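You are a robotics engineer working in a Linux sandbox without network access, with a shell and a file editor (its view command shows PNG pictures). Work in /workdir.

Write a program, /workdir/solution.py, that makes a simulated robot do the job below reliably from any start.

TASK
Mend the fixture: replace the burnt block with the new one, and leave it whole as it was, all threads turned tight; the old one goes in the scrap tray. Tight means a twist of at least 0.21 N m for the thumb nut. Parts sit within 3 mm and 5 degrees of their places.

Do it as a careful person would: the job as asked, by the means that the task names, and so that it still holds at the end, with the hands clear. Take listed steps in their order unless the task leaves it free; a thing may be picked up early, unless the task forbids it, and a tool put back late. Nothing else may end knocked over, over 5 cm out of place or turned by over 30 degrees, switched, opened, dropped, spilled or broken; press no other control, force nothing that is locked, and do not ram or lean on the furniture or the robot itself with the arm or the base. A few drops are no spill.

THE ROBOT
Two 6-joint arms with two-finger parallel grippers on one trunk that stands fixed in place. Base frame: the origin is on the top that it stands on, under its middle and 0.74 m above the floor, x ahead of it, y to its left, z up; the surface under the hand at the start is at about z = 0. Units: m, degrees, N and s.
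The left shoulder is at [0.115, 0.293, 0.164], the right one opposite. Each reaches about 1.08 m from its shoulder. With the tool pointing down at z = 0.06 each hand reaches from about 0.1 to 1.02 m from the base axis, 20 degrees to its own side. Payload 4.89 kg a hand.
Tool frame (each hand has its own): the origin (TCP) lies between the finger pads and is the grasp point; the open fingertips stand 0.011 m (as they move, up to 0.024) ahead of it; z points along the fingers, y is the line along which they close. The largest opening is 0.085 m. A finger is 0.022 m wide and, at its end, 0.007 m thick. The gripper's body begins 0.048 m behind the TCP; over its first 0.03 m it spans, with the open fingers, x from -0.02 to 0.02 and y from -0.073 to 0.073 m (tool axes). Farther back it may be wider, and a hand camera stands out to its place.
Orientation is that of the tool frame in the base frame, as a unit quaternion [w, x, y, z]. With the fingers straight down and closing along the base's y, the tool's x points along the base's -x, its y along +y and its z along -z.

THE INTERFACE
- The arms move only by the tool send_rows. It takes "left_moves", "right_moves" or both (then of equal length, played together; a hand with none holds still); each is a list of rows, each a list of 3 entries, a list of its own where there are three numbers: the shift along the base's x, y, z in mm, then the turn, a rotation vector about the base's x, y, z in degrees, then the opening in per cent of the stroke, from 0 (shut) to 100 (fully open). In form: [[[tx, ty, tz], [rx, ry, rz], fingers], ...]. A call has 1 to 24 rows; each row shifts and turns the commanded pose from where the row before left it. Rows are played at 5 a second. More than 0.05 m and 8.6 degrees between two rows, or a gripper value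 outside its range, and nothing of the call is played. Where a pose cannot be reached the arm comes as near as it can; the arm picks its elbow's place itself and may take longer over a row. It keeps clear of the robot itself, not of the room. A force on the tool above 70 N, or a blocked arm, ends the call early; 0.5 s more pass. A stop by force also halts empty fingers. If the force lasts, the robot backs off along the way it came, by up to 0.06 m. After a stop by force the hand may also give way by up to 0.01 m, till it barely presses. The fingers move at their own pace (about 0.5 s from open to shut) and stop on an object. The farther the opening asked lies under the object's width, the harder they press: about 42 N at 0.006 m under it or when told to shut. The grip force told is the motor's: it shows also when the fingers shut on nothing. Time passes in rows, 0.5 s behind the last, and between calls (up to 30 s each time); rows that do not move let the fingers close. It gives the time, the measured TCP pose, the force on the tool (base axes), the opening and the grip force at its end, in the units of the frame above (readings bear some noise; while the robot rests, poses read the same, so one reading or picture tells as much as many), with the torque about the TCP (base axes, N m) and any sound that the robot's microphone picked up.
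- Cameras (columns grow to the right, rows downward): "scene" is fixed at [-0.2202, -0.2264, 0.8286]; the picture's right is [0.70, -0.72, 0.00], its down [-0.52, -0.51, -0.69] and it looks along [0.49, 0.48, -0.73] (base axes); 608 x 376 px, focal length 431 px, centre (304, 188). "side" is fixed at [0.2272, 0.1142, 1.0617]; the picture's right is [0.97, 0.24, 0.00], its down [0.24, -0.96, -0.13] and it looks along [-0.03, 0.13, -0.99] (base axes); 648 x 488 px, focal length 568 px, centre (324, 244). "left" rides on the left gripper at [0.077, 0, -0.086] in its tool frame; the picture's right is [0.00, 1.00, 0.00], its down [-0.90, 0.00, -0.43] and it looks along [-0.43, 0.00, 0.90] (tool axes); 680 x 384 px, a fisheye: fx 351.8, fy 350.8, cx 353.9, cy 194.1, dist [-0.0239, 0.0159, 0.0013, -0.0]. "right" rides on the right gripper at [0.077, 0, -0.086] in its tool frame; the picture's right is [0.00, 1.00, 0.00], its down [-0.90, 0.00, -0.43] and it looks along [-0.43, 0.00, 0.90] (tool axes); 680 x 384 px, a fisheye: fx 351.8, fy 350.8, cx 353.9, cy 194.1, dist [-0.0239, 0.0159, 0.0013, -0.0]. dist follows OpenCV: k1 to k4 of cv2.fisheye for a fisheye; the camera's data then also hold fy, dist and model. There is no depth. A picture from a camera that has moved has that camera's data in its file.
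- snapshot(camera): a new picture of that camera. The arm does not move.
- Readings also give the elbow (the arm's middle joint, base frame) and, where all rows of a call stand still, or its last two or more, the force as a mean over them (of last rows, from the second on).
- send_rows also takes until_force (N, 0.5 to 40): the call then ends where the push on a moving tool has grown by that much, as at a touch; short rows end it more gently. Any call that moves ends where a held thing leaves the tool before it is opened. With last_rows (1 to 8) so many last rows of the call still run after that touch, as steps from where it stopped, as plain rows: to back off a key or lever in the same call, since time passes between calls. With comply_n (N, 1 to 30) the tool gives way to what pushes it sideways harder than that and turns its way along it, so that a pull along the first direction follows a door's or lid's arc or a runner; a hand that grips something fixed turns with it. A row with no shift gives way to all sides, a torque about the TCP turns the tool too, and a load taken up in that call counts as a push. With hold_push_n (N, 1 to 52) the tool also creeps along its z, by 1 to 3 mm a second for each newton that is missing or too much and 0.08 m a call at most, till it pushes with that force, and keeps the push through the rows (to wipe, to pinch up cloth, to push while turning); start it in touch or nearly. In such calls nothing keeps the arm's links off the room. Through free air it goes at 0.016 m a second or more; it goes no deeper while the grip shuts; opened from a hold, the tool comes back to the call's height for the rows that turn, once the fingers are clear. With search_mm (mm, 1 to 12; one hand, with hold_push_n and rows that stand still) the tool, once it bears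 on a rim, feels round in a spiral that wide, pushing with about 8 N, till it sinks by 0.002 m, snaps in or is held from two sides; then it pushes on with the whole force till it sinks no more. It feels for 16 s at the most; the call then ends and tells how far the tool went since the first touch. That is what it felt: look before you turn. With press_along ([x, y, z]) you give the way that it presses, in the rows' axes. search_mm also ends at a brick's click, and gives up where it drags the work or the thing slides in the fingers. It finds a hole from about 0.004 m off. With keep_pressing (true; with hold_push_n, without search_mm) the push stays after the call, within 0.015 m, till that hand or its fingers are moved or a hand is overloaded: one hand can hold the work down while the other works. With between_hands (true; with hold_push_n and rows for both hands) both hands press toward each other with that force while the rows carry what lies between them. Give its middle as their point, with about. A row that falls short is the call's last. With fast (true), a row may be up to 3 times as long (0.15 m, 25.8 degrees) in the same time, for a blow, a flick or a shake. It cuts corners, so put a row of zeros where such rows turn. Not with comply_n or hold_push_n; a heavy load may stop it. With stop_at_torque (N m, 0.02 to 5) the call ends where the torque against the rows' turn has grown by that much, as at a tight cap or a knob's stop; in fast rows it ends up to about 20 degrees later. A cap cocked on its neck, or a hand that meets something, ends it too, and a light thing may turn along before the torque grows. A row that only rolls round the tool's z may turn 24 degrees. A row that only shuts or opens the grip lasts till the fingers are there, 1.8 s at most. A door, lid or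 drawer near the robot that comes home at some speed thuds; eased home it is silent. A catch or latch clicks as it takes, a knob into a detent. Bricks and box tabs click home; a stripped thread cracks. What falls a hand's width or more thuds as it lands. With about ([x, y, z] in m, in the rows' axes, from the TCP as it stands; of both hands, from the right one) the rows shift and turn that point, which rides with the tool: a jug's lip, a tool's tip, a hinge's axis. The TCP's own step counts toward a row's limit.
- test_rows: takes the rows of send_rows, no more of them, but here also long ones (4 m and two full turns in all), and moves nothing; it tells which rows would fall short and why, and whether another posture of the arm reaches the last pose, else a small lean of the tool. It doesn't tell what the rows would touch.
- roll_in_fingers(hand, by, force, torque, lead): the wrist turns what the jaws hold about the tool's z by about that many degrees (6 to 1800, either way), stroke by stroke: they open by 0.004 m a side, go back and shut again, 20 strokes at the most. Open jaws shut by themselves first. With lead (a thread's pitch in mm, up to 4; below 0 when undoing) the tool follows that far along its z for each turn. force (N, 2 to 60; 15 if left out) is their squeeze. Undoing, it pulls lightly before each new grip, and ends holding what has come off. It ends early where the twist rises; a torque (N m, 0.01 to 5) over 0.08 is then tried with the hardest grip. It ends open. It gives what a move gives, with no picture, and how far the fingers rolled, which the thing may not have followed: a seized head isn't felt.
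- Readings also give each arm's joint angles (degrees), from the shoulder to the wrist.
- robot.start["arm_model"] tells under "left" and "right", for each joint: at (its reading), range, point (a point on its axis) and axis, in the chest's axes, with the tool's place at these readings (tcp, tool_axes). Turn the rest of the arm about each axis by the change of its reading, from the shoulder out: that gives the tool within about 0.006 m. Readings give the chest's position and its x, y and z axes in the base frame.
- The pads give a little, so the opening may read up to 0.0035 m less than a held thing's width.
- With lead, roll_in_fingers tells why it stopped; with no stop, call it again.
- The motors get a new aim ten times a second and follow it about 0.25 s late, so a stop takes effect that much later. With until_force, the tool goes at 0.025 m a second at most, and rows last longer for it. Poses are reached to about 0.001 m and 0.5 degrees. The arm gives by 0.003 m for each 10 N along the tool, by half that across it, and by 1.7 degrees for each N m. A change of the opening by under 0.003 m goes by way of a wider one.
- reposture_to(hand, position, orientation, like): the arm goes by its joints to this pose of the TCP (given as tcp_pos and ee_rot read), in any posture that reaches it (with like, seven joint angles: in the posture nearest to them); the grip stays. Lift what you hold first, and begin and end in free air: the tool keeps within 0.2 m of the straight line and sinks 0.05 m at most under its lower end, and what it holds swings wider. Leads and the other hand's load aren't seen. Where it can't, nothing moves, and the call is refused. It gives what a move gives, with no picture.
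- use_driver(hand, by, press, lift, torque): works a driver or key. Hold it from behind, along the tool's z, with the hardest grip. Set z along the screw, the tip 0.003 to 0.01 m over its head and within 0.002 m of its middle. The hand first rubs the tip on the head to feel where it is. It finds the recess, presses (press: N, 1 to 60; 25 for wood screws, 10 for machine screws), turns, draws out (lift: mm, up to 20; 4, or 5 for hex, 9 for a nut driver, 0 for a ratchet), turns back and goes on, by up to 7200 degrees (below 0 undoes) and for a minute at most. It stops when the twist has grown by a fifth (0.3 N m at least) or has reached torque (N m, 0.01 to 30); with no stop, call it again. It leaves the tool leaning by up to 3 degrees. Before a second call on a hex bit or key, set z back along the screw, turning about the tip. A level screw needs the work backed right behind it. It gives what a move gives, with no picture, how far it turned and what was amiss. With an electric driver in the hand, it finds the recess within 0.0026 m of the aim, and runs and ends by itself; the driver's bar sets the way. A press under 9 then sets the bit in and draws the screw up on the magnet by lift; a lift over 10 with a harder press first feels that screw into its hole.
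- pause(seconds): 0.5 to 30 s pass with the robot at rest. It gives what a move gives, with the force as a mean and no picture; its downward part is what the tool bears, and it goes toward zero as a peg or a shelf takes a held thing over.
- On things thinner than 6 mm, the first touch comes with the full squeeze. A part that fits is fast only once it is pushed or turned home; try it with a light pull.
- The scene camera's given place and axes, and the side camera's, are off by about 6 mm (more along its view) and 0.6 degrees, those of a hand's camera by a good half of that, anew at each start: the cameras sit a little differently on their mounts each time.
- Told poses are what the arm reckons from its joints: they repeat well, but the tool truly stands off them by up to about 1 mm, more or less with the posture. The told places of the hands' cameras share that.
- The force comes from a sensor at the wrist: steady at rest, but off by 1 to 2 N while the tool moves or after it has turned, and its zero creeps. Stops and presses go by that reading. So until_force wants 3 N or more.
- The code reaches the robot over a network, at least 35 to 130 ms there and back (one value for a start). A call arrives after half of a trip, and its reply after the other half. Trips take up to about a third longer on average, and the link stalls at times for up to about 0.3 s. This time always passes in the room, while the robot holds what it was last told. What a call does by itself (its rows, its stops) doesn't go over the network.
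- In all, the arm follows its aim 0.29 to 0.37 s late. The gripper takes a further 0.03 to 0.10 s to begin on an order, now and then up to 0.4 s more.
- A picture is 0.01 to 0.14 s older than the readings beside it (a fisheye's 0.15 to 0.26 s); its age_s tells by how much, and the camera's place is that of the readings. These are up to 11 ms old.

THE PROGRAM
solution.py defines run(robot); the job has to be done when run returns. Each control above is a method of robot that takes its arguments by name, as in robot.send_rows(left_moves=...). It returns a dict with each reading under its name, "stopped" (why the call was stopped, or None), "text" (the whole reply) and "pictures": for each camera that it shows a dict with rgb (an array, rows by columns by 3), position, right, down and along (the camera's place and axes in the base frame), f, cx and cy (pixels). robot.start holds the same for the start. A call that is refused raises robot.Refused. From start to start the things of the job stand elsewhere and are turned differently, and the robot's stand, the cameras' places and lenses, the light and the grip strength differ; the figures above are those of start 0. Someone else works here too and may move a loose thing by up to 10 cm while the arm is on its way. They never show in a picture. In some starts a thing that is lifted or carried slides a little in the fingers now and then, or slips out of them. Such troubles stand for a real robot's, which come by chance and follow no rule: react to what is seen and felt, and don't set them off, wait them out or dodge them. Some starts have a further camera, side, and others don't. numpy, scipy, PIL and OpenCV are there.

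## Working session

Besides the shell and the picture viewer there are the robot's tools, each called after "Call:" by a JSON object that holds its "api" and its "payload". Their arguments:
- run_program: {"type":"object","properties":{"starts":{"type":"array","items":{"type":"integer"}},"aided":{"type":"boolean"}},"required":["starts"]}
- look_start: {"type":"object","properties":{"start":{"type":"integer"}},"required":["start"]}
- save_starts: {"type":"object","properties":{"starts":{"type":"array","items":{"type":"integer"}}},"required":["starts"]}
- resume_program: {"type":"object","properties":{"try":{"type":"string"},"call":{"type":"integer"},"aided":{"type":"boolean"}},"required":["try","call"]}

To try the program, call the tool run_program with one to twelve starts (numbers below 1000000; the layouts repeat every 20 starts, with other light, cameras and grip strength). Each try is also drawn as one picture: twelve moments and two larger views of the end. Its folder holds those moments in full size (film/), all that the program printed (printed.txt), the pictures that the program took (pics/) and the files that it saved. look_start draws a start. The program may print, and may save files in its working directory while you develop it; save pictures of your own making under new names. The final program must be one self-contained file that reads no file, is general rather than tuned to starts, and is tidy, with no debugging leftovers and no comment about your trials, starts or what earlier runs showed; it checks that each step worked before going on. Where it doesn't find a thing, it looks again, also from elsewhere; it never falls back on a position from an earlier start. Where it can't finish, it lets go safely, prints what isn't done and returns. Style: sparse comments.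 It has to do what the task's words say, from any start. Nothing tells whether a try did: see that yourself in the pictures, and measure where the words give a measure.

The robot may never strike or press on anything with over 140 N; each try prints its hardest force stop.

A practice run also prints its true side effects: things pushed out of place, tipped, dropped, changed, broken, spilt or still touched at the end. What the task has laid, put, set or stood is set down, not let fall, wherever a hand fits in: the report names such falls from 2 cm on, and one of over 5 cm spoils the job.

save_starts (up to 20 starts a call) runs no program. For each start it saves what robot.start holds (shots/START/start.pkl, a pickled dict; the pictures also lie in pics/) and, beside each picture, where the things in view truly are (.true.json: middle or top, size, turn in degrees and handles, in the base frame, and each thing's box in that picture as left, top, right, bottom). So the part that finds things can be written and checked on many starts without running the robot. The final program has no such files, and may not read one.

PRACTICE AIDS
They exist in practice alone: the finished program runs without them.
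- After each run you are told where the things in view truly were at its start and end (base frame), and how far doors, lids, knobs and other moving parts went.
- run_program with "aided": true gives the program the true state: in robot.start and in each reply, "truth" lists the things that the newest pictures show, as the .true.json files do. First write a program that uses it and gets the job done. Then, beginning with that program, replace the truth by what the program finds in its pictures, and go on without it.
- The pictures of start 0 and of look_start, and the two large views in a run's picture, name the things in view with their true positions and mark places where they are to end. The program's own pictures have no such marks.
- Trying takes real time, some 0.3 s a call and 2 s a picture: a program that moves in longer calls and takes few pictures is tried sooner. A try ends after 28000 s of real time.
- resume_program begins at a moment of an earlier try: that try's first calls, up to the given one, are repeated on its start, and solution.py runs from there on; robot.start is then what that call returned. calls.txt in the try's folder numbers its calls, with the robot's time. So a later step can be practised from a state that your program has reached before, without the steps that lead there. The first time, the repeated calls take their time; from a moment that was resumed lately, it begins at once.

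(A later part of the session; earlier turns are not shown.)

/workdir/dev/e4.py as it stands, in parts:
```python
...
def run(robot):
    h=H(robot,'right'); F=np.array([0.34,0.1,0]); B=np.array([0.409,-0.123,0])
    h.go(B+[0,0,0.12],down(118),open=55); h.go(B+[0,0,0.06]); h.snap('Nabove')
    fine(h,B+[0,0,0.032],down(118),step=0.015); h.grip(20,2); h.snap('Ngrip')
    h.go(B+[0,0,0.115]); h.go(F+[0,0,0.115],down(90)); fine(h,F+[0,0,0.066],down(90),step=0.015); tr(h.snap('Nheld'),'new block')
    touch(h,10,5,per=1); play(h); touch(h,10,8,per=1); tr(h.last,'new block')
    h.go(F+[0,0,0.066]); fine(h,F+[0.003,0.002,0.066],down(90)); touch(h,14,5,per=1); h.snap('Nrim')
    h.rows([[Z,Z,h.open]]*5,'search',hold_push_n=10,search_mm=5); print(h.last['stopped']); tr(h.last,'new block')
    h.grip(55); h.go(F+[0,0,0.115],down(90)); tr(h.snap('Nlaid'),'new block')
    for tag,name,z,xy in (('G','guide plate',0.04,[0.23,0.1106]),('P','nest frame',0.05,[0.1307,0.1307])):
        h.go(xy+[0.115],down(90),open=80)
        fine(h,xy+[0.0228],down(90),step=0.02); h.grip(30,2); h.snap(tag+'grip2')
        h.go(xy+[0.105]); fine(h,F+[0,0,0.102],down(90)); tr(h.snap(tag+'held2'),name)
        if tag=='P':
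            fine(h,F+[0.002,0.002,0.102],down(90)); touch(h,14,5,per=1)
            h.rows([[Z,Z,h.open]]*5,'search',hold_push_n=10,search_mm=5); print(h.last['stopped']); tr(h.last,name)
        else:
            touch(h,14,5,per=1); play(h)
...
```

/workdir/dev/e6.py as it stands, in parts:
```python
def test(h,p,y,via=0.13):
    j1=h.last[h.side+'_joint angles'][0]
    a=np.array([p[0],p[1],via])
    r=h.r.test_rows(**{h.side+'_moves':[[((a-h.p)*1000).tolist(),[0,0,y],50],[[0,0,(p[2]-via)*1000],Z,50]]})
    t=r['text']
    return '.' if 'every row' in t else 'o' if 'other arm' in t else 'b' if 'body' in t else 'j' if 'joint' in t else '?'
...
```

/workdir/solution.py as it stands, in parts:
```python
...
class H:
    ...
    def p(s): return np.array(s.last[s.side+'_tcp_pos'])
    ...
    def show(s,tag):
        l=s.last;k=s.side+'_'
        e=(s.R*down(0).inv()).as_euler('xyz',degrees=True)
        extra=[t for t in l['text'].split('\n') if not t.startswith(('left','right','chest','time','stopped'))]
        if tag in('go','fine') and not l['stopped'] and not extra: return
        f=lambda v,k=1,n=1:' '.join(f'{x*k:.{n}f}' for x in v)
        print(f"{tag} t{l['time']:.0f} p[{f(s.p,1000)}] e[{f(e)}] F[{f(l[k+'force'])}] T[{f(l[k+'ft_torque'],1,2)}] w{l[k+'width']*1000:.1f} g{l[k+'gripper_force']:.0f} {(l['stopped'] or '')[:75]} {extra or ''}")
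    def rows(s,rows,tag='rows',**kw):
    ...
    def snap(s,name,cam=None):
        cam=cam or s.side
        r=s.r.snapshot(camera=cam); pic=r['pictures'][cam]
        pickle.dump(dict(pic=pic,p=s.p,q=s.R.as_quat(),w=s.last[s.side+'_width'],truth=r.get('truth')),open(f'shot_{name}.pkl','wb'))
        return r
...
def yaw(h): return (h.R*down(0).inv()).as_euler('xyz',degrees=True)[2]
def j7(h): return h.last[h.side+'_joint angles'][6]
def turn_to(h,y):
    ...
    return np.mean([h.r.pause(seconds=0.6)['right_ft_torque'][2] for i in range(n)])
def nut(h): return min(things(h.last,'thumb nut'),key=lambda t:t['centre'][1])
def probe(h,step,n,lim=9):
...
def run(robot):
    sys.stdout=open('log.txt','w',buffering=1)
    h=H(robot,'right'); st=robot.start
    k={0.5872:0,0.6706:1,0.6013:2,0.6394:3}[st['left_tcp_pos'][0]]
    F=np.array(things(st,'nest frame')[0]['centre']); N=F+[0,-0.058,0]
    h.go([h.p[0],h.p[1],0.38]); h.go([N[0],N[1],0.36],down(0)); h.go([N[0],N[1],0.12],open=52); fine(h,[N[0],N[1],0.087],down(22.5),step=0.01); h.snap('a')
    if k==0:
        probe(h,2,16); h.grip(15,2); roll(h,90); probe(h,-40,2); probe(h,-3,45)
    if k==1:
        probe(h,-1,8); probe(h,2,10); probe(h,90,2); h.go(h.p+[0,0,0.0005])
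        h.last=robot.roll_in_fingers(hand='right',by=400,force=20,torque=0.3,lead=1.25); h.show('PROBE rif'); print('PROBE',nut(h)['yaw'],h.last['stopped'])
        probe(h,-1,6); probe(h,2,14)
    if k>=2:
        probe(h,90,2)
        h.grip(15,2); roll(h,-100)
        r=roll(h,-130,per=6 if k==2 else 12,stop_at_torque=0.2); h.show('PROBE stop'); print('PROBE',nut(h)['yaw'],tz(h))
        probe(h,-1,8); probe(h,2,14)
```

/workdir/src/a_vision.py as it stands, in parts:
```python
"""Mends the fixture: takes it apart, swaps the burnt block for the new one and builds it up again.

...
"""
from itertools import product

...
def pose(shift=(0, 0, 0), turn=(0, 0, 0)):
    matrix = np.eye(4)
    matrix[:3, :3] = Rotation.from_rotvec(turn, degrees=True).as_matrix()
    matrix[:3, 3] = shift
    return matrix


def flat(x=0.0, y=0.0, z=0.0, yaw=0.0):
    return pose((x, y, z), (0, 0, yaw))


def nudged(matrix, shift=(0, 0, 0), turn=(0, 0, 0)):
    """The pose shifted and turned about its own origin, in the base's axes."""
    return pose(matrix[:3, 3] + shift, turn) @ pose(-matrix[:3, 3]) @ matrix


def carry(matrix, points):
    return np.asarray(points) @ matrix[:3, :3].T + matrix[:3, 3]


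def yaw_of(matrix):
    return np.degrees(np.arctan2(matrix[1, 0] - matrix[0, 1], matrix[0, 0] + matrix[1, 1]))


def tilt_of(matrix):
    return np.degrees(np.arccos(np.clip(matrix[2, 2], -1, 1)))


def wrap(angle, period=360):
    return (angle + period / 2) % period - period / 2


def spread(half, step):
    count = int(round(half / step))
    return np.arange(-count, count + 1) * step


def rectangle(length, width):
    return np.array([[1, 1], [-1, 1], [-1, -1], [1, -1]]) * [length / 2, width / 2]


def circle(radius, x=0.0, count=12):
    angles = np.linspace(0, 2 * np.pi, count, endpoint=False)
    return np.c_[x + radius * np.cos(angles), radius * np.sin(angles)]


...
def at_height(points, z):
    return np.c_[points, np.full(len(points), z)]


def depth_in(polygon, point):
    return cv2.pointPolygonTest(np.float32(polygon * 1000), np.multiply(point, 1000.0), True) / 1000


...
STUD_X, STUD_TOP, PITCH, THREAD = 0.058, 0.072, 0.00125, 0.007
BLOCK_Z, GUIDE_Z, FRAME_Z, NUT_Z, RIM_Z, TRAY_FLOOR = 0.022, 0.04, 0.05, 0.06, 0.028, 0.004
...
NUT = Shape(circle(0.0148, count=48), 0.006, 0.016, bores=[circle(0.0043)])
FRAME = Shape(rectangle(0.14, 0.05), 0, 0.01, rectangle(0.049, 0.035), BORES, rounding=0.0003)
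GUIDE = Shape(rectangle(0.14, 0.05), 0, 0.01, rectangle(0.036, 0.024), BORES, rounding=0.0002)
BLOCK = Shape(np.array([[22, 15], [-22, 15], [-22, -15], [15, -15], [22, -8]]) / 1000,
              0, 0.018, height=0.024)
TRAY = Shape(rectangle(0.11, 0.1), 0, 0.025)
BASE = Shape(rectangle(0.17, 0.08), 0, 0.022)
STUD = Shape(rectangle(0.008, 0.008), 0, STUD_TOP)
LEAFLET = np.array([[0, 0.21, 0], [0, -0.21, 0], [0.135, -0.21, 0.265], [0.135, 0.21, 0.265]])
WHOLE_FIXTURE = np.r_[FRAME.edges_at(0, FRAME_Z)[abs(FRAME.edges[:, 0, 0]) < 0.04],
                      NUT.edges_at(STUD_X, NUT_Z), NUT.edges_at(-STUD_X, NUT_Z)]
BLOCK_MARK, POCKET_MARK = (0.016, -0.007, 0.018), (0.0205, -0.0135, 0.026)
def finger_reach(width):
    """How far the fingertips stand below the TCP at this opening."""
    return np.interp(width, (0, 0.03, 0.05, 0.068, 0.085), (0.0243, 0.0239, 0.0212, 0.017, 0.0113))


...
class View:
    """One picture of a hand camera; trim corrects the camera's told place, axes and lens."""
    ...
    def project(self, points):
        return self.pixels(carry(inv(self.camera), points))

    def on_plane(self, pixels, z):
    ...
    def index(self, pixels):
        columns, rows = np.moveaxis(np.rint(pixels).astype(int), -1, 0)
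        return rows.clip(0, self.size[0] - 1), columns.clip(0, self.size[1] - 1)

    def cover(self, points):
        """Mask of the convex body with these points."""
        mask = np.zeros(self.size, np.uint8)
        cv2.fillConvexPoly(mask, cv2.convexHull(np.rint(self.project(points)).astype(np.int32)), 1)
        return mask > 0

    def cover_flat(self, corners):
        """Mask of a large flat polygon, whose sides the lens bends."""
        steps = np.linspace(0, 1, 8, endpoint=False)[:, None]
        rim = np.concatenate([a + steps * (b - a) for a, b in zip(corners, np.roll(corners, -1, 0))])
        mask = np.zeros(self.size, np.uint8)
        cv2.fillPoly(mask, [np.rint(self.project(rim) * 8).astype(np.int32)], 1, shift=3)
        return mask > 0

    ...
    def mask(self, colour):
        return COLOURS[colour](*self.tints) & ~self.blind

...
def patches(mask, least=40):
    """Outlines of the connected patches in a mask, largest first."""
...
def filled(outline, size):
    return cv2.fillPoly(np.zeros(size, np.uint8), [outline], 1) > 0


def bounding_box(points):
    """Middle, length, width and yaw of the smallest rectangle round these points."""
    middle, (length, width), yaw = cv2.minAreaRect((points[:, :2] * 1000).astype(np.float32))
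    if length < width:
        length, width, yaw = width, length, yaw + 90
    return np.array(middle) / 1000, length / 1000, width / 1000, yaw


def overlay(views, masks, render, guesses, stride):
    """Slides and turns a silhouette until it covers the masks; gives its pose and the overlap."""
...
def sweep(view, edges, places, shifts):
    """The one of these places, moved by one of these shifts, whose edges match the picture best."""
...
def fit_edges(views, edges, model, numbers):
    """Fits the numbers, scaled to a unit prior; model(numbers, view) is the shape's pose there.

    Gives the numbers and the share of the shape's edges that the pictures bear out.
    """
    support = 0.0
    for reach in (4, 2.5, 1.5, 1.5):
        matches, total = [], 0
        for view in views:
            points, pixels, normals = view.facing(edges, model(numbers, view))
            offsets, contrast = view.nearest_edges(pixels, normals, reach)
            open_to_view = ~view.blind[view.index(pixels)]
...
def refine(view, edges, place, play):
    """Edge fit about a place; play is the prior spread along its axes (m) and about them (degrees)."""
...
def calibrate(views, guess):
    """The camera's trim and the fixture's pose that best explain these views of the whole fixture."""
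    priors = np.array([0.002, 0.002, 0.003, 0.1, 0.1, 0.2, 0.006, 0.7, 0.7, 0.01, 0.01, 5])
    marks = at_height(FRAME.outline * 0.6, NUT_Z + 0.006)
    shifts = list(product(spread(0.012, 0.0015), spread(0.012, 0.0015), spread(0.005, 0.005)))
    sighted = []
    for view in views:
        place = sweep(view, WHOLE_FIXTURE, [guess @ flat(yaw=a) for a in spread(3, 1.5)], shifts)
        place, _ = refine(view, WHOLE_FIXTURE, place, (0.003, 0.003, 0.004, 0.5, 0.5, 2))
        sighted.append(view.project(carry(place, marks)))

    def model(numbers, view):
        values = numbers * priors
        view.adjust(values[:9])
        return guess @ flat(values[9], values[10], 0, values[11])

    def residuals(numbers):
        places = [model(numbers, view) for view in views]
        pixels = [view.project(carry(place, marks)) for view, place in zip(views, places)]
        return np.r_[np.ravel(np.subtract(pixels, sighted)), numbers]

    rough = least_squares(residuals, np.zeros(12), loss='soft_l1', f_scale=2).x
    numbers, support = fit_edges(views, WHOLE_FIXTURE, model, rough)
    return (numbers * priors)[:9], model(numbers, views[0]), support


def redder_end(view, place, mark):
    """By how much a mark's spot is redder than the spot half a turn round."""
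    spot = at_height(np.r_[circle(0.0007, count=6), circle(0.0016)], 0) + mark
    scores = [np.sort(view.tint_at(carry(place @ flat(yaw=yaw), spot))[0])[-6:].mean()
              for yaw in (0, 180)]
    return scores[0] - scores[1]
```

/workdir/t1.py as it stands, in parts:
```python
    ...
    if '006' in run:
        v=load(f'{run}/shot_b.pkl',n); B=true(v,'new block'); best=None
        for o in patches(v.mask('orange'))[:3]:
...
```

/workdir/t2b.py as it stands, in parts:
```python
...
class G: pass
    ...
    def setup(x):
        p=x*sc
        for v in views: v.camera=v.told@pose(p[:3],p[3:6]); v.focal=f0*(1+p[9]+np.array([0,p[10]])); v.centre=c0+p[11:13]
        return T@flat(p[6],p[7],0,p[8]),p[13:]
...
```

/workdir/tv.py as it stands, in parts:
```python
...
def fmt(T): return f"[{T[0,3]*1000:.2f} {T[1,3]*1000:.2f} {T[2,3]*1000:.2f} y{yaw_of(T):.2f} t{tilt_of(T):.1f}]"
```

View /workdir/v/m.png

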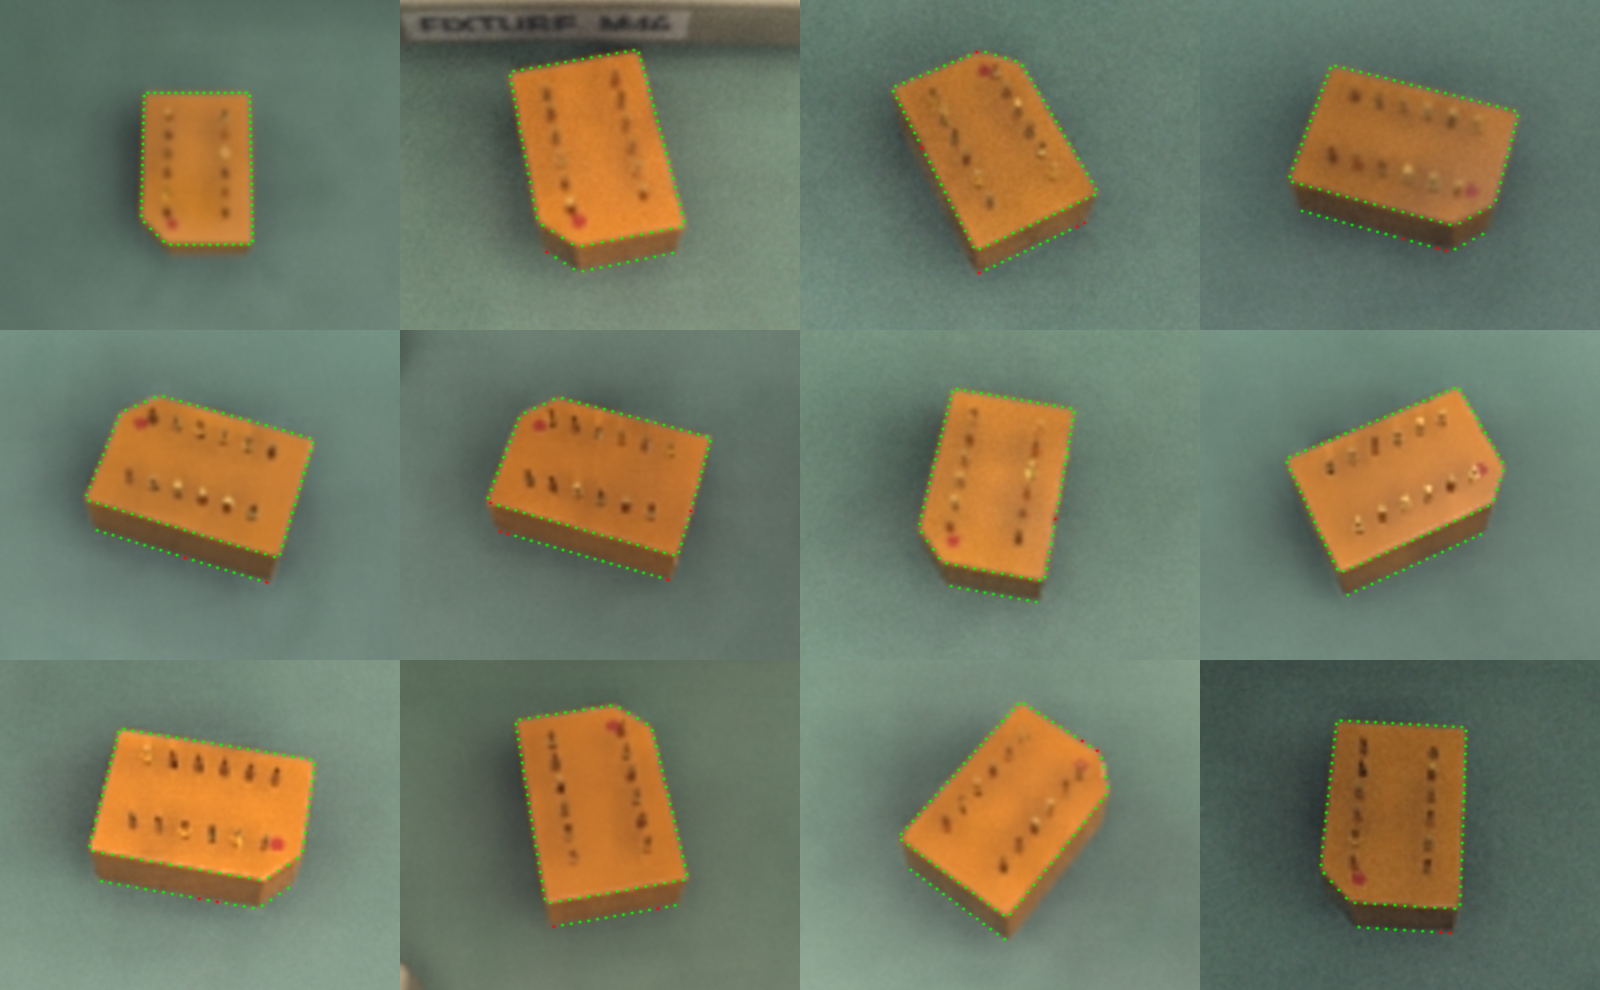

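```bash
cd /workdir && sed -i 's/priors = np.array(\[0.002, 0.002, 0.003, 0.1, 0.1, 0.2, 0.006, 0.7, 0.7,/priors = np.array([0.002, 0.002, 0.005, 0.15, 0.15, 0.2, 0.005, 0.7, 0.7,/; s/spread(0.012, 0.0015), spread(0.012, 0.0015), spread(0.005, 0.005)/spread(0.0135, 0.0015), spread(0.0135, 0.0015), spread(0.012, 0.004)/; s/^BLOCK_MARK, POCKET_MARK = .*/POCKET_MARK = (0.0205, -0.0135, 0.026)/' src/a_vision.py && cat > src/b_arm.py <<'E'


# ---------------------------------------------------------------- arms

class Setback(Exception):
    """A step went wrong and may be tried again."""


class OutOfReach(Setback):
    """The working hand has no clear way to where it is needed."""


class Unfinished(Exception):
    """The job cannot go on."""


def hand_pose(stance):
    """A stance is x, y, z, an unwrapped yaw, and the lean about the hand's own x and y."""
    return flat(*stance[:4]) @ pose(turn=(stance[4], stance[5], 0))


def stance_of(matrix, near):
    yaw = near + wrap(yaw_of(matrix) - near)
    lean = Rotation.from_matrix((flat(yaw=-yaw) @ matrix)[:3, :3]).as_rotvec(degrees=True)
    return np.r_[matrix[:3, 3], yaw, lean[:2]]


def upright(x, y, z, yaw):
    return np.array([x, y, z, yaw, 0.0, 0.0])


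def at_z(stance, z):
    return np.r_[stance[:2], z, stance[3:]]


def raised(stance, by):
    return at_z(stance, stance[2] + by)


class Arm:
    STROKE = 0.085

    def __init__(self, robot, side):
        self.robot, self.side = robot, side
        self.sign = 1 if side == 'left' else -1
        self.reading = robot.start
        self.opening = self.STROKE
        self.trim = np.zeros(9)
        self.fixture = None
        # Rows move the commanded pose, which is never told: aim estimates it, doubt is its variance.
        self.aim, self.doubt = self.stance, np.ones(6)

    def read(self, name):
        return self.reading[f'{self.side}_{name}']

    @property
    def hand(self):
        w, x, y, z = self.read('ee_rot')
        matrix = pose(self.read('tcp_pos'))
        matrix[:3, :3] = Rotation.from_quat([x, y, z, w]).as_matrix() * (-1, 1, -1)
        return matrix

    @property
    def middle_yaw(self):
        """The yaw at which the wrist is in the middle of its range."""
        return -self.sign * self.read('joint angles')[0]

    @property
    def stance(self):
        return stance_of(self.hand, self.middle_yaw + self.sign * self.read('joint angles')[6])

    @property
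    def width(self):
        return self.read('width')

    def rest(self, count=1):
        return [[[0, 0, 0], [0, 0, 0], float(100 * self.opening / self.STROKE)]] * count

    def rows(self, path, step, turn):
        rows = []
        for here, there in zip([self.aim, *path], path):
            change = there - here
            only_rolls = norm(np.delete(change, 3)) < 1e-9
            limit = turn if only_rolls or step > 0.05 else min(turn, 8.4)
            count = int(np.ceil(max(norm(change[:3]) / step,
                                    (abs(change[3]) + norm(change[4:])) / limit)))
            poses = [hand_pose(here + change * i / max(count, 1)) for i in range(count + 1)]
            for a, b in zip(poses, poses[1:]):
                spin = Rotation.from_matrix((b @ inv(a))[:3, :3]).as_rotvec(degrees=True)
                rows.append([((b - a)[:3, 3] * 1000).tolist(), spin.tolist(), self.rest()[0][2]])
            if norm(change[:3]) > 0.004:
                rows += self.rest()
        return rows or self.rest()

    def play(self, rows, **options):
        """Plays any number of rows; gives the reason if they were stopped."""
        for first in range(0, len(rows), 24):
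            moves = {f'{self.side}_moves': rows[first:first + 24]}
            self.reading = self.robot.send_rows(**moves, **options)
            if self.reading['stopped']:
                return self.reading['stopped']
        return None

    def rebase(self, axes=slice(None)):
        self.aim[axes], self.doubt[axes] = self.stance[axes], 20

    def follow(self, path, step=0.04, turn=23.9, **options):
        stopped = self.play(self.rows(path, step, turn), **options)
        self.aim = np.array(path[-1], float)
        if stopped:
            self.rebase()
        return stopped

    def move(self, *path, step=0.04):
        """Moves through free air."""
        stopped = self.follow(path, step)
        error = self.stance - self.aim
        if stopped or norm(error[:3]) > 0.008 or norm(error[3:]) > 5:
            self.rebase()
            raise Setback(stopped or 'the arm fell short')
        gain = self.doubt / (self.doubt + 1)
        self.aim += gain * error
        self.doubt = gain + 0.03

    def feel(self, goal, force, step=0.004):
        """Goes straight up or down to a stance; tells whether a touch stopped it."""
        touched = self.play(self.rows([at_z(goal, self.aim[2]), goal], step, 8), until_force=force)
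        self.aim = np.array(goal, float)
        if touched:
            self.rebase(slice(None) if 'left the tool' in touched else 2)
        return bool(touched)

    def roll(self, by, turn=23.9, **options):
        """Rolls the wrist; gives how far it got and whether it was stopped."""
        before = self.stance[3]
        stopped = self.follow([self.aim + upright(0, 0, 0, by)], turn=turn, **options)
        return abs(self.stance[3] - before), bool(stopped)

    def search(self, width_mm):
        self.play(self.rest(5), hold_push_n=8, search_mm=width_mm)
        self.rebase()

    def fingers(self, opening, rows=1):
        self.opening = opening
        if self.play(self.rest(rows)):
            self.rebase()

    def reaches(self, *path):
        try:
            reply = self.robot.test_rows(**{f'{self.side}_moves': self.rows(path, 1.0, 120)})
        except self.robot.Refused:
            return False
        return 'every row is in reach' in reply['text']

    def look(self):
        picture = self.robot.snapshot(camera=self.side)['pictures'][self.side]
        return View(picture, self.hand, self.width, self.trim)


def hand_body(width):
    """Points on the underside of the fingers, the gripper and its camera."""
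    tip, inner = -finger_reach(width), width / 2
    tiers = [(0.011, (inner, inner + 0.007), tip), (0.011, (inner + 0.014,), tip + 0.012),
             (0.02, (inner + 0.01, inner + 0.03), tip + 0.038), (0.02, (0.05, 0.075), 0.033),
             (0.04, (0, 0.02, 0.04), 0.048)]
    points = [(x * half, side * y, z) for half, ys, z in tiers
              for x, side, y in product((-1, 0, 1), (-1, 1), ys)]
    camera = product(np.linspace(-0.105, -0.045, 4), np.linspace(-0.04, 0.04, 5), (0.06,))
    return np.r_[points, list(camera), at_height(circle(0.06), 0.08)]
E
cat > src/c_bench.py <<'E'


# ---------------------------------------------------------------- the bench

class Part:
    """A loose thing. It is gripped across its y, with the TCP grip_z above its foot."""

    def __init__(self, name, shape, colour, seat=None, grip_z=0.0, opening=0.0):
        self.name, self.shape, self.colour, self.seat = name, shape, colour, seat
        self.grip_z, self.opening = grip_z, opening
        self.place = None
        self.dropped = False

    @property
    def xy(self):
        return self.place[:2, 3]

    @property
    def z(self):
        return self.place[2, 3]


class Bench:
    """Where things were last seen, and where the mat is bare."""
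    CELL = 0.005
    GRID = np.stack(np.meshgrid(np.arange(0, 0.75, CELL), np.arange(-0.6, 0.6, CELL), [0],
                                indexing='ij'), axis=-1)[:, :, 0]

    def __init__(self):
        self.nuts = [Part('thumb nut', NUT, 'brass', flat(x, 0, NUT_Z), 0.027, 0.044)
                     for x in (STUD_X, -STUD_X)]
        self.frame = Part('nest frame', FRAME, 'blue', flat(z=FRAME_Z), 0.0228, 0.068)
        self.guide = Part('guide plate', GUIDE, 'white', flat(z=GUIDE_Z), 0.0228, 0.068)
        self.burnt = Part('burnt block', BLOCK, 'charred', flat(z=BLOCK_Z), 0.0325, 0.044)
        self.new = Part('new block', BLOCK, 'orange', flat(z=BLOCK_Z), 0.0325, 0.044)
        self.tray = Part('scrap tray', TRAY, 'red')
        self.parts = [*self.nuts, self.frame, self.guide, self.burnt, self.new, self.tray]
        self.fixture = self.leaflet = None
        self.bare = np.zeros(self.GRID.shape[:2], bool)

    def solids(self, skip=None):
        solids = [carry(part.place, part.shape.bulk) for part in self.parts
                  if part is not skip and part.place is not None]
        if self.fixture is not None:
            solids.append(carry(self.fixture, BASE.bulk))
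            solids.append(carry(self.fixture, at_height(rectangle(0.055, 0.041), RIM_Z)))
            solids += [carry(self.fixture @ flat(x), STUD.bulk) for x in (STUD_X, -STUD_X)]
        return solids

    def tops(self, points, margin, skip=None):
        """The height of whatever stands within the margin round each point."""
        tops = np.zeros(len(points))
        for solid in self.solids(skip):
            middle, length, width, yaw = bounding_box(solid)
            x, y, _ = abs(carry(inv(flat(*middle, 0, yaw)), points)).T
            inside = (x < length / 2 + margin) & (y < width / 2 + margin)
            tops = np.maximum(tops, inside * solid[:, 2].max())
        if self.leaflet is not None:
            depth, half, height = LEAFLET[3]
            x, y, _ = carry(inv(self.leaflet), points).T
            slope = np.clip((x + margin + 0.008) / depth, 0, 1) * (height + 0.01)
            tops = np.maximum(tops, slope * (abs(y) < half + margin + 0.015) * (x < 0.22 + margin))
        return tops

    def lack(self, stances, body, margin, skip=None):
        """How much higher the hand would have to be to just clear everything in these stances."""
        points = np.concatenate([carry(hand_pose(stance), body) for stance in stances])
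        return (self.tops(points, margin, skip) - points[:, 2]).max()

    def map_mat(self, view, skip=None):
        cells = view.index(view.project(self.GRID))
        distance = norm(self.GRID[..., :2] - view.camera[:2, 3], axis=2)
        seen = ~view.blind[cells] & (distance < 1.7 * view.camera[2, 3])
        hidden = self.leaflet_mask(view)
        for solid in self.solids(skip):
            hidden |= view.cover(solid)
        hidden = ndimage.maximum_filter(hidden | view.blind, 31)
        self.bare[seen & ~hidden[cells]] = False
        self.bare |= seen & view.mask('mat')[cells]

    def leaflet_mask(self, view):
        if self.leaflet is None:
            return np.zeros(view.size, bool)
        return view.cover_flat(carry(self.leaflet, LEAFLET))

    def free_spots(self, part, yaw):
        """Places on the bare mat with room for the part and the open fingers, nearest first."""
        points = self.GRID.reshape(-1, 3)
        clear = (self.tops(points, 0.004, part) == 0).reshape(self.bare.shape)
        free = clear & ndimage.binary_closing(self.bare) & (self.GRID[..., 0] > 0.08)
        offsets = spread(0.12, self.CELL)
        local = carry(flat(yaw=-yaw), np.stack(np.meshgrid(offsets, offsets, [0], indexing='ij'), -1))
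        room = (part.shape.length / 2 + 0.02, part.shape.width / 2 + 0.032)
        footprint = (abs(local[:, :, 0, :2]) <= room).all(axis=2)
        spots = self.GRID[ndimage.binary_erosion(free, footprint)][:, :2]
        cost = norm(spots - part.xy, axis=1) + 1.5 * np.maximum(0.22 - spots[:, 0], 0)
        cost += 2 * np.maximum(self.tops(at_height(spots, 0), 0.09, part) - 0.08, 0)
        chosen = []
        for spot in spots[np.argsort(cost)]:
            if all(norm(spot - other) > 0.035 for other in chosen):
                chosen.append(spot)
            if len(chosen) == 12:
                break
        return [flat(*spot, 0, yaw) for spot in chosen]

    def find_leaflet(self, views):
        masks, feet = [], []
        for view in views:
            outlines = [outline for outline in patches(view.mask('paper'), 500)
                        if cv2.contourArea(np.float32(view.on_plane(outline, 0))) > 0.03]
            sheet = np.zeros(view.size, bool)
            for outline in outlines:
                ground = view.on_plane(outline, 0)
                nearest = ground[norm(ground, axis=1).argmin()]
                if nearest[0] > 0.2 and abs(nearest[1]) < 0.5 and not sheet.any():
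                    sheet = filled(cv2.convexHull(outline), view.size) & ~view.mask('mat')
                    feet.append(nearest)
            masks.append(sheet)
        if not feet:
            return None
        x, y = np.median(feet, axis=0)
        guesses = [flat(x + 0.02, y + shift) for shift in (-0.2, 0, 0.2)]
        for stride in (0.06, 0.02):
            place, overlap = overlay(views, masks, lambda view, at: view.cover_flat(carry(at, LEAFLET)),
                                     guesses, stride)
            guesses = [place]
        note('leaflet', place, overlap)  # dev
        return place if overlap > 0.4 else None

    def outlined(self, view, part, z=None):
        """Poses that fit patches of the part's colour, with their overlap, best first."""
        shape, found = part.shape, []
        middle_z = (shape.low + shape.high) / 2
        for outline in patches(view.mask(part.colour) & ~self.leaflet_mask(view))[:12]:
            foot = self.ground_under(view, outline.mean(axis=0), part) if z is None else z
            middle, length, width, yaw = bounding_box(view.on_plane(outline, foot + middle_z))
            fits = 0.35 < length / shape.length < 1.9 and 0.35 < width / shape.width < 2.2
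            if fits and 0.02 < middle[0] < 0.75 and abs(middle[1]) < 0.58:
                turns = (0,) if shape is NUT or length > 1.7 * shape.width else (0, 45, 90, 135)
                found.append(overlay([view], [filled(cv2.convexHull(outline), view.size)],
                                     lambda _, at: view.cover(carry(at, shape.hull)),
                                     [flat(*middle, foot, yaw + turn) for turn in turns],
                                     shape.width / 4))
        return sorted(found, key=lambda entry: -entry[1])

    def ground_under(self, view, pixel, part):
        """The height at which a part rests if its middle shows at this pixel."""
        if part is self.tray:
            return 0.0
        for z in np.arange(0.078, 0.002, -0.002):
            spot = at_height(view.on_plane([pixel], z + part.shape.high / 2), 0)
            if self.in_tray(spot[0]):
                if z <= TRAY_FLOOR + 0.001:
                    return TRAY_FLOOR
            elif abs(self.tops(spot, 0, part)[0] - z) < 0.0015:
                return self.tops(spot, 0, part)[0]
        return 0.0

    def in_tray(self, point, margin=0.0):
        return (self.tray.place is not None and
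                depth_in(TRAY.outline, carry(inv(self.tray.place), point)[:2]) > margin)

    def is_twin(self, part, place):
        return any(other is not part and other.shape is part.shape and other.place is not None and
                   norm(other.place[:3, 3] - place[:3, 3]) < 0.015 for other in self.parts)

    def confirm(self, view, part, guess):
        """The part's exact pose near a guess, and how well the picture bears it out."""
        shape, aloft = part.shape, guess[2, 3] > 0.008
        turns = (0,) if shape is NUT else spread(3, 1.5)
        if part is self.new:
            turns = np.r_[spread(9, 3), spread(9, 3) + 180]
        rises = np.arange(-0.002, 0.011, 0.002) if aloft else (0,)
        shifts = list(product(spread(0.005, 0.001), spread(0.005, 0.001), rises))
        place = sweep(view, shape.edges, [guess @ flat(yaw=turn) for turn in turns], shifts)
        spin = 0 if shape is NUT else 3
        play = (0.002, 0.002, 0.002, 1, 1, spin) if aloft else (0.002, 0.002, 0.0001, 0, 0, spin)
        place, support = refine(view, shape.edges, place, play)
        return place, min(support + 0.15, self.colour_share(view, part, place))

    @staticmethod
    def colour_share(view, part, place):
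        spots = view.index(view.project(carry(place, part.shape.face)))
        return view.mask(part.colour)[spots].sum() / max((~view.blind[spots]).sum(), 0.3 * len(spots[0]))

    def recognise(self, view, part):
        """The part's pose in a close view, or None."""
        def guesses():
            yield part.place
            if part.seat is not None and norm((self.fixture @ part.seat)[:2, 3] - part.xy) < 0.06:
                yield self.fixture @ part.seat
            for z in (None, 0.0):
                yield from (place for place, overlap in self.outlined(view, part, z) if overlap > 0.5)

        best, best_score = None, 0.62
        for guess in guesses():
            place, score = self.confirm(view, part, guess)
            note(f'  try {part.name}', guess, place, score)  # dev
            if score > best_score and not self.is_twin(part, place):
                best, best_score = place, score
            if best_score > 0.85:
                break
        if best is not None and part is not self.new:
            turn = yaw_of(part.place) - yaw_of(best)
            best = best @ flat(yaw=turn if part.shape is NUT else turn - wrap(turn, 180))
        return best

    def off_seat(self, part):
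        """The part's distance from its seat: sideways, in height and in degrees."""
        error = inv(self.fixture @ part.seat) @ part.place
        turn = 0 if part.shape is NUT else wrap(yaw_of(error), 360 if part is self.new else 180)
        return norm(error[:2, 3]), abs(error[2, 3]), max(abs(turn), tilt_of(error))

    def seated(self, part):
        return all(np.less(self.off_seat(part), (0.0025, 0.0025, 4)))

    def on_stud(self, nut):
        return self.off_seat(nut)[0] < 0.003 and nut.z > NUT_Z - 0.004
E
cat > src/d_job.py <<'E'


# ---------------------------------------------------------------- the job

SURVEY = [(0.28, 0.2), (0.28, 0.0), (0.28, -0.16), (0.4, -0.16), (0.42, 0.1), (0.4, 0.35)]
PARK_OUT, PARK_UP = (0.58, 0.33, 0.48), (0.4, 0.1, 0.6)
CLEARANCE = 0.012
TWIST = 0.33


class Job:
    def __init__(self, robot):
        self.robot = robot
        self.bench = Bench()
        self.arm, self.idle = Arm(robot, 'left'), Arm(robot, 'right')
        self.setups = [(arm, park) for park in (PARK_OUT, PARK_UP) for arm in (self.idle, self.arm)]
        self.held = self.grip = None
        self.grip_bias = {}
        self.tight = []

    # ---- getting about

    def body(self, opening=None):
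        body = hand_body(self.arm.width if opening is None else opening)
        return np.r_[body, carry(self.grip, self.held.shape.bulk)] if self.held else body

    def windings(self, stance):
        """The same stance with the wrist wound either way, the likelier one first."""
        middle = self.arm.middle_yaw
        yaw = middle + wrap(stance[3] - middle)
        yaws = [yaw] + [yaw - 360 * np.sign(yaw - middle)] * int(abs(yaw - middle) > 100)
        return [np.r_[stance[:3], yaw, stance[4:]] for yaw in yaws]

    def route(self, goal, then=()):
        """A clear path that ends at or above the goal and lets the arm go on as given, or None."""
        start, body = self.arm.aim, self.body()
        lowest = max(goal[2], TRAY.high + CLEARANCE - body[:, 2].min())
        halfway = (start + goal) / 2
        turned, arrived = np.r_[start[:3], goal[3:]], np.r_[goal[:3], start[3:]]
        detours = [[], [turned], [arrived]]
        for shift in ((-0.08, 0), (0.08, 0), (-0.16, 0), (0.16, 0), (0, 0.12), (0, -0.12)):
            via = halfway + upright(*shift, 0, 0)
            detours += [[via], [np.r_[via[:3], start[3:]], np.r_[via[:3], goal[3:]]]]
        paths = []
        for rank, detour in enumerate(detours):
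            corners = [at_z(stance, 0) for stance in (start, *detour, goal)]
            swept = [stance for a, b in zip(corners, corners[1:]) for stance in np.linspace(
                a, b, 2 + int(norm((b - a)[:2]) / 0.012 + abs(b[3] - a[3]) / 8))]
            z = max(lowest, self.bench.lack(swept, body, 0.008, self.held) + CLEARANCE)
            path = [at_z(start, max(z, start[2]))] + [at_z(stance, z) for stance in corners[1:]]
            floor = self.bench.lack(corners[-1:], body, 0.004, self.held) + 0.006
            paths.append((z + 0.003 * rank, path + [at_z(goal, max(goal[2], floor))]))
            if rank == 0 and z < max(0.14, goal[2] + 0.001) and self.arm.reaches(*paths[0][1], *then):
                return paths[0][1]
        for _, path in sorted(paths, key=lambda entry: entry[0])[:7]:
            if self.arm.reaches(*path, *then):
                return path
        return None

    def approach(self, stances, hover, opening=None, skip=None):
        """Goes to hover over the first stance that is clear and in reach, and gives that stance."""
        body = self.body(opening)
        for margin in (0.004, 0.0005):
            lacks = [self.bench.lack([stance], body, margin, skip or self.held) for stance in stances]
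            clear = [stance for stance, lack in zip(stances, lacks) if lack < 0.001]
            for stance in (wound for stance in clear for wound in self.windings(stance)):
                path = self.route(raised(stance, hover), then=[stance])
                if path:
                    self.arm.move(*path)
                    self.check_hold()
                    return stance
            stances = [stance for stance, lack in zip(stances, lacks) if lack >= 0.001]
        raise OutOfReach('there is no clear way for the hand')

    def travel(self, goal, then=()):
        path = self.route(goal, then)
        if not path:
            raise OutOfReach('there is no clear way for the hand')
        self.arm.move(*path)
        self.check_hold()

    def by_comfort(self, stances):
        return sorted(stances, key=lambda stance: abs(wrap(stance[3] - self.arm.middle_yaw)))

    @staticmethod
    def park(arm, spot=PARK_OUT):
        goal = upright(spot[0], arm.sign * spot[1], spot[2], 0)
        if norm(goal - arm.aim) > 2 or norm((goal - arm.aim)[:3]) > 0.01:
            for rise in (0.42, 0.34):
                path = [at_z(arm.aim, max(rise, arm.aim[2])), goal]
                if arm.reaches(*path):
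                    return arm.move(*path, step=0.048)
            raise OutOfReach(f'the {arm.side} hand cannot be parked')

    def change_hands(self, arm, park=PARK_OUT):
        note('change', arm.side, park)  # dev
        self.park(self.idle)
        if arm is not self.arm:
            self.park(self.arm)
            self.arm, self.idle = arm, self.arm
            if arm.fixture is not None:
                self.bench.fixture = arm.fixture
        if self.bench.fixture is not None:
            self.travel(upright(*self.bench.fixture[:2, 3], 0.2, 0))
        self.park(self.idle, park)

    # ---- looking

    def look(self):
        view = self.arm.look()
        if self.held:
            load = view.cover(carry(view.hand @ self.grip, self.held.shape.bulk))
            view.blind |= ndimage.maximum_filter(load, 15)
        self.bench.map_mat(view, self.held)
        return view

    def overviews(self, spots):
        for x, y in spots:
            stance = np.array([x, y, 0.36, 0, 0, 15.0])
            path = [at_z(self.arm.aim, max(0.36, self.arm.aim[2])), stance]
            if self.arm.reaches(*path):
                self.arm.move(*path, step=0.048)
                yield self.look()

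    def survey_spots(self):
        return [(x, self.arm.sign * y) for x, y in SURVEY]

    def survey(self):
        """Finds the leaflet, the fixture, the tray and the new block from high above."""
        bench, views = self.bench, []
        for arm in (self.arm, self.idle):
            arm.move(at_z(arm.aim, max(arm.aim[2], 0.4)))
        try:
            self.park(self.idle)
        except OutOfReach:
            self.park(self.arm)
        for arm in (self.arm, self.idle):
            self.change_hands(arm)
            for view in self.overviews(self.survey_spots()):
                views.append(view)
                if len(views) < 3:
                    continue
                bench.leaflet = bench.find_leaflet(views)
                found = {}
                for part, z in ((bench.frame, FRAME_Z), (bench.tray, 0.0), (bench.new, 0.0)):
                    sightings = [entry for seen in views for entry in bench.outlined(seen, part, z)
                                 if all(norm((entry[0] - other)[:2, 3]) > 0.05 and
                                        self.off_fixture(entry[0], found[bench.frame])
                                        for other in found.values())]
                    place, overlap = max(sightings, key=lambda entry: entry[1], default=(None, 0))
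                    note('survey', part.name, place, overlap)  # dev
                    if overlap < 0.7:
                        break
                    found[part] = place
                else:
                    bench.tray.place, bench.new.place = found[bench.tray], found[bench.new]
                    return self.set_fixture(found[bench.frame] @ inv(bench.frame.seat))
        raise Unfinished('the fixture, the scrap tray and the new block were not all found')

    @staticmethod
    def off_fixture(place, fixture):
        return depth_in(BASE.outline, (inv(fixture) @ place)[:2, 3]) < -0.01

    def set_fixture(self, place):
        bench = self.bench
        bench.fixture = place
        for part in (*bench.nuts, bench.frame, bench.guide, bench.burnt):
            part.place = place @ part.seat

    def measure_fixture(self):
        """Has each hand look at the fixture from all sides, which also calibrates its camera."""
        for arm in (self.arm, self.idle):
            for lift in (0.0, 0.015):
                try:
                    self.change_hands(arm)
                    views = [arm.look()]
                    views += self.views_round_fixture(lift)
                except Setback:
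                    continue
                trim, place, support = calibrate(views, self.bench.fixture)
                note('calibrated', arm.side, len(views), place, support, np.round(trim * [1e3, 1e3, 1e3, 1, 1, 1, 100, 1, 1], 2))  # dev
                if len(views) >= 4 and support > 0.55:
                    arm.trim, arm.fixture = trim, place
                    self.set_fixture(place)
                    break
        self.setups = [setup for setup in self.setups if setup[0].fixture is not None]
        if not self.setups:
            raise Unfinished('the fixture could not be measured')
        if self.setups[0][0] is not self.arm:
            self.change_hands(*self.setups[0])

    def views_round_fixture(self, lift):
        fixture = self.bench.fixture
        across = wrap(yaw_of(fixture) + 90, 180)
        for x, z, turn in ((0, 0.125, -90), (STUD_X, 0.105, 0), (-STUD_X, 0.105, 0), (0, 0.125, 90),
                           (-STUD_X, 0.105, 180), (STUD_X, 0.105, 180)):
            goal = upright(*carry(fixture, (x, 0, z + lift)), across - self.arm.sign * turn)
            path = self.route(goal)
            if path:
                self.arm.move(*path)
                yield self.arm.look()

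    def grasps(self, part):
        """Stances for gripping the part where it lies, the best first."""
        level = flat(*part.place[:3, 3], yaw_of(part.place))
        turns = range(0, 360, 45 if part.shape is NUT else 180)
        slides = {NUT: (0,), BLOCK: (0, 0.008, -0.008)}.get(part.shape, (0, 0.02, -0.02))
        return [stance for rise in (0, 0.003) for slide in slides for stance in self.by_comfort(
            [stance_of(level @ flat(slide, 0, part.grip_z + rise, turn), 0) for turn in turns])]

    def hover_over(self, part):
        """Brings the camera to where it sees the part well, if it can already turned for gripping."""
        z = part.z + part.shape.height + 0.06
        if part is not self.bench.tray:
            try:
                return self.approach(self.grasps(part), z - part.z - part.grip_z, part.opening, part)
            except OutOfReach:
                pass
        yaws = self.arm.aim[3] + np.array([0, 45, -45, 90, -90, 135, -135, 180])
        return self.approach([upright(*part.xy, z + rise, yaw) for rise in (0.03, 0.1, 0.25)
                              for yaw in yaws], 0)

    def locate(self, part):
        """Sees where the part is now; if it has gone, looks for it from above and all over the bench."""
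        bench = self.bench
        around = [tuple(part.xy + shift) for shift in ((0.05, 0), (-0.03, 0.07))]
        spots = iter(around + self.survey_spots())
        while True:
            for _ in range(3):
                self.hover_over(part)
                place = bench.recognise(self.look(), part)
                note('locate', part.name, place)  # dev
                if place is None:
                    break
                settled = norm(place[:2, 3] - part.xy) < 0.015
                part.place = place
                if settled:
                    return
            for view in self.overviews(spots):
                places = [place for place, overlap in bench.outlined(view, part)
                          if overlap > 0.6 and not bench.is_twin(part, place)]
                if places:
                    part.place = places[0]
                    break
            else:
                raise OutOfReach(f'the {part.name} is nowhere to be seen')

    def see_grip(self):
        """Measures how the held part lies in the fingers."""
        part, view = self.held, self.arm.look()
        bias = self.grip_bias.get((self.arm.side, part.name), np.eye(4))
        guess = inv(bias) @ self.grip
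        leans = spread(4, 2) if part.shape.length > 0.1 else spread(10, 5)
        places = [view.hand @ nudged(guess, turn=(0, lean, 0)) for lean in sorted(leans, key=abs)]
        slides = [view.hand[:3, :3] @ (x, 0, z)
                  for x, z in product(spread(0.012, 0.0008), spread(0.008, 0.001))]
        seen = inv(view.hand) @ sweep(view, part.shape.edges, places, slides)
        spin = 0 if part.shape is NUT else 0.3

        def model(numbers, _):
            change = numbers * (0.002, 0.0005, 0.002, 0.2, 3, spin)
            return view.hand @ nudged(seen, change[:3], change[3:])

        numbers, support = fit_edges([view], part.shape.edges, model, np.zeros(6))
        note('grip', part.name, self.grip, bias @ inv(view.hand) @ model(numbers, view), support)  # dev
        if support > 0.5:
            self.grip = bias @ inv(view.hand) @ model(numbers, view)

    def learn_grip_bias(self):
        """Compares the camera with a grip that is known, because the part is still in its seat."""
        key, known = (self.arm.side, self.held.name), self.grip
        if key not in self.grip_bias:
            self.see_grip()
            if norm((known - self.grip)[:3, 3]) < 0.003:
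                self.grip_bias[key] = known @ inv(self.grip)
            self.grip = known

    # ---- gripping and letting go

    def check_hold(self):
        if self.held and self.arm.width < self.held.shape.width - 0.007:
            raise Setback(f'the {self.held.name} slipped out of the fingers')

    def squeeze(self, part):
        self.arm.fingers(part.shape.width - 0.018, rows=2)
        if not -0.005 < self.arm.width - part.shape.width < 0.003:
            raise Setback(f'the fingers did not close on the {part.name}')

    def squeeze_on_flats(self, nut):
        """Regrips a nut until the pads lie on two of its flats."""
        arm, way, last = self.arm, -np.sign(self.arm.aim[3] - self.arm.middle_yaw) or 1, np.inf
        self.squeeze(nut)
        for _ in range(4):
            width = arm.width
            if width < 0.0283:
                break
            way, last = (-way if width > last + 0.0002 else way), width
            arm.fingers(0.037)
            arm.roll(way * min(22.5 - np.degrees(np.arccos(min(width / 0.03, 1))), 18))
            self.squeeze(nut)

    def reach_down(self, part):
        arm = self.arm
        if arm.opening != part.opening:
            arm.fingers(part.opening)
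        hover = part.shape.height + finger_reach(part.opening) + 0.012 - part.grip_z
        stance = self.approach(self.grasps(part), hover, skip=part)
        if arm.feel(stance, 6) and arm.stance[2] > stance[2] + 0.002:
            raise Setback(f'the fingers met something on the way to the {part.name}')

    def take_hold(self, part):
        """Closes the fingers on the part, which centres and squares it between them."""
        if part.shape is NUT:
            self.squeeze_on_flats(part)
        else:
            self.squeeze(part)
        grip = inv(self.arm.hand) @ part.place
        turn = 0 if part.shape is NUT else 180 * round(yaw_of(grip) / 180)
        self.held, self.grip = part, nudged(grip, (0, -grip[1, 3], 0), (0, 0, turn - yaw_of(grip)))

    def pick_up(self, part):
        arm, bench = self.arm, self.bench
        seated = bench.seated(part)
        if seated:
            turn = yaw_of(inv(bench.fixture @ part.seat) @ part.place)
            part.place = bench.fixture @ part.seat @ flat(yaw=180 * round(turn / 180))
        self.reach_down(part)
        self.take_hold(part)
        on_studs = part.shape.length > 0.1 and bench.off_seat(part)[0] < 0.01
        if seated and on_studs:
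            self.learn_grip_bias()
        if arm.feel(raised(arm.aim, max(STUD_TOP + 0.006 - part.z, 0.01) if on_studs else 0.012), 20):
            self.check_hold()
            raise Setback(f'the {part.name} is caught')
        self.check_hold()

    def let_go(self):
        part = self.held
        part.place = self.arm.hand @ self.grip
        part.place = flat(*part.place[:3, 3], yaw_of(part.place))
        self.arm.fingers(part.opening)
        self.held, part.dropped = None, False

    def back_off(self, by=0.04):
        self.arm.move(raised(self.arm.aim, by))

    def stance_for(self, place):
        """The stance that brings the held part to this pose."""
        grip = self.grip
        if tilt_of(grip) < (0.7 if self.held.shape.length > 0.1 else 3):
            grip = flat(*grip[:3, 3], yaw_of(grip))
        return stance_of(place @ inv(grip), self.arm.aim[3])

    def foot_z(self):
        return (self.arm.hand @ self.grip)[2, 3]

    def set_down(self, stance, z):
        touched = self.arm.feel(raised(stance, -0.008), 4, step=0.003)
        self.check_hold()
        note('set_down', self.held.name, touched, round((self.foot_z() - z) * 1000, 1))  # dev
        if not touched or self.foot_z() > z + 0.008:
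            raise Setback(f'the {self.held.name} found no footing')
        part = self.held
        self.let_go()
        part.place[2, 3] = z
        self.back_off()

    def lay_aside(self):
        part, arm = self.held, self.arm
        part.place = arm.hand @ self.grip
        yaw = yaw_of(part.place)
        if part.shape is NUT:
            yaw += arm.middle_yaw - arm.aim[3]
        spots = [spot for turn in (0, 90) for spot in self.bench.free_spots(part, yaw + turn)]
        self.set_down(self.approach([self.stance_for(spot) for spot in spots], 0.03), 0.0)

    def recover(self):
        """Leaves the hand empty, open and clear after a setback."""
        arm, part = self.arm, self.held
        if part and arm.width > part.shape.width - 0.007:
            try:
                if not arm.feel(raised(arm.aim, 0.04), 12):
                    self.see_grip()
                    self.look()
                    return self.lay_aside()
            except Setback:
                if self.held and arm.width > part.shape.width - 0.007:
                    arm.feel(at_z(arm.aim, 0.01), 4)
        if self.held:
            lost = arm.width < part.shape.width - 0.007
            self.let_go()
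            part.dropped = lost
            if lost:
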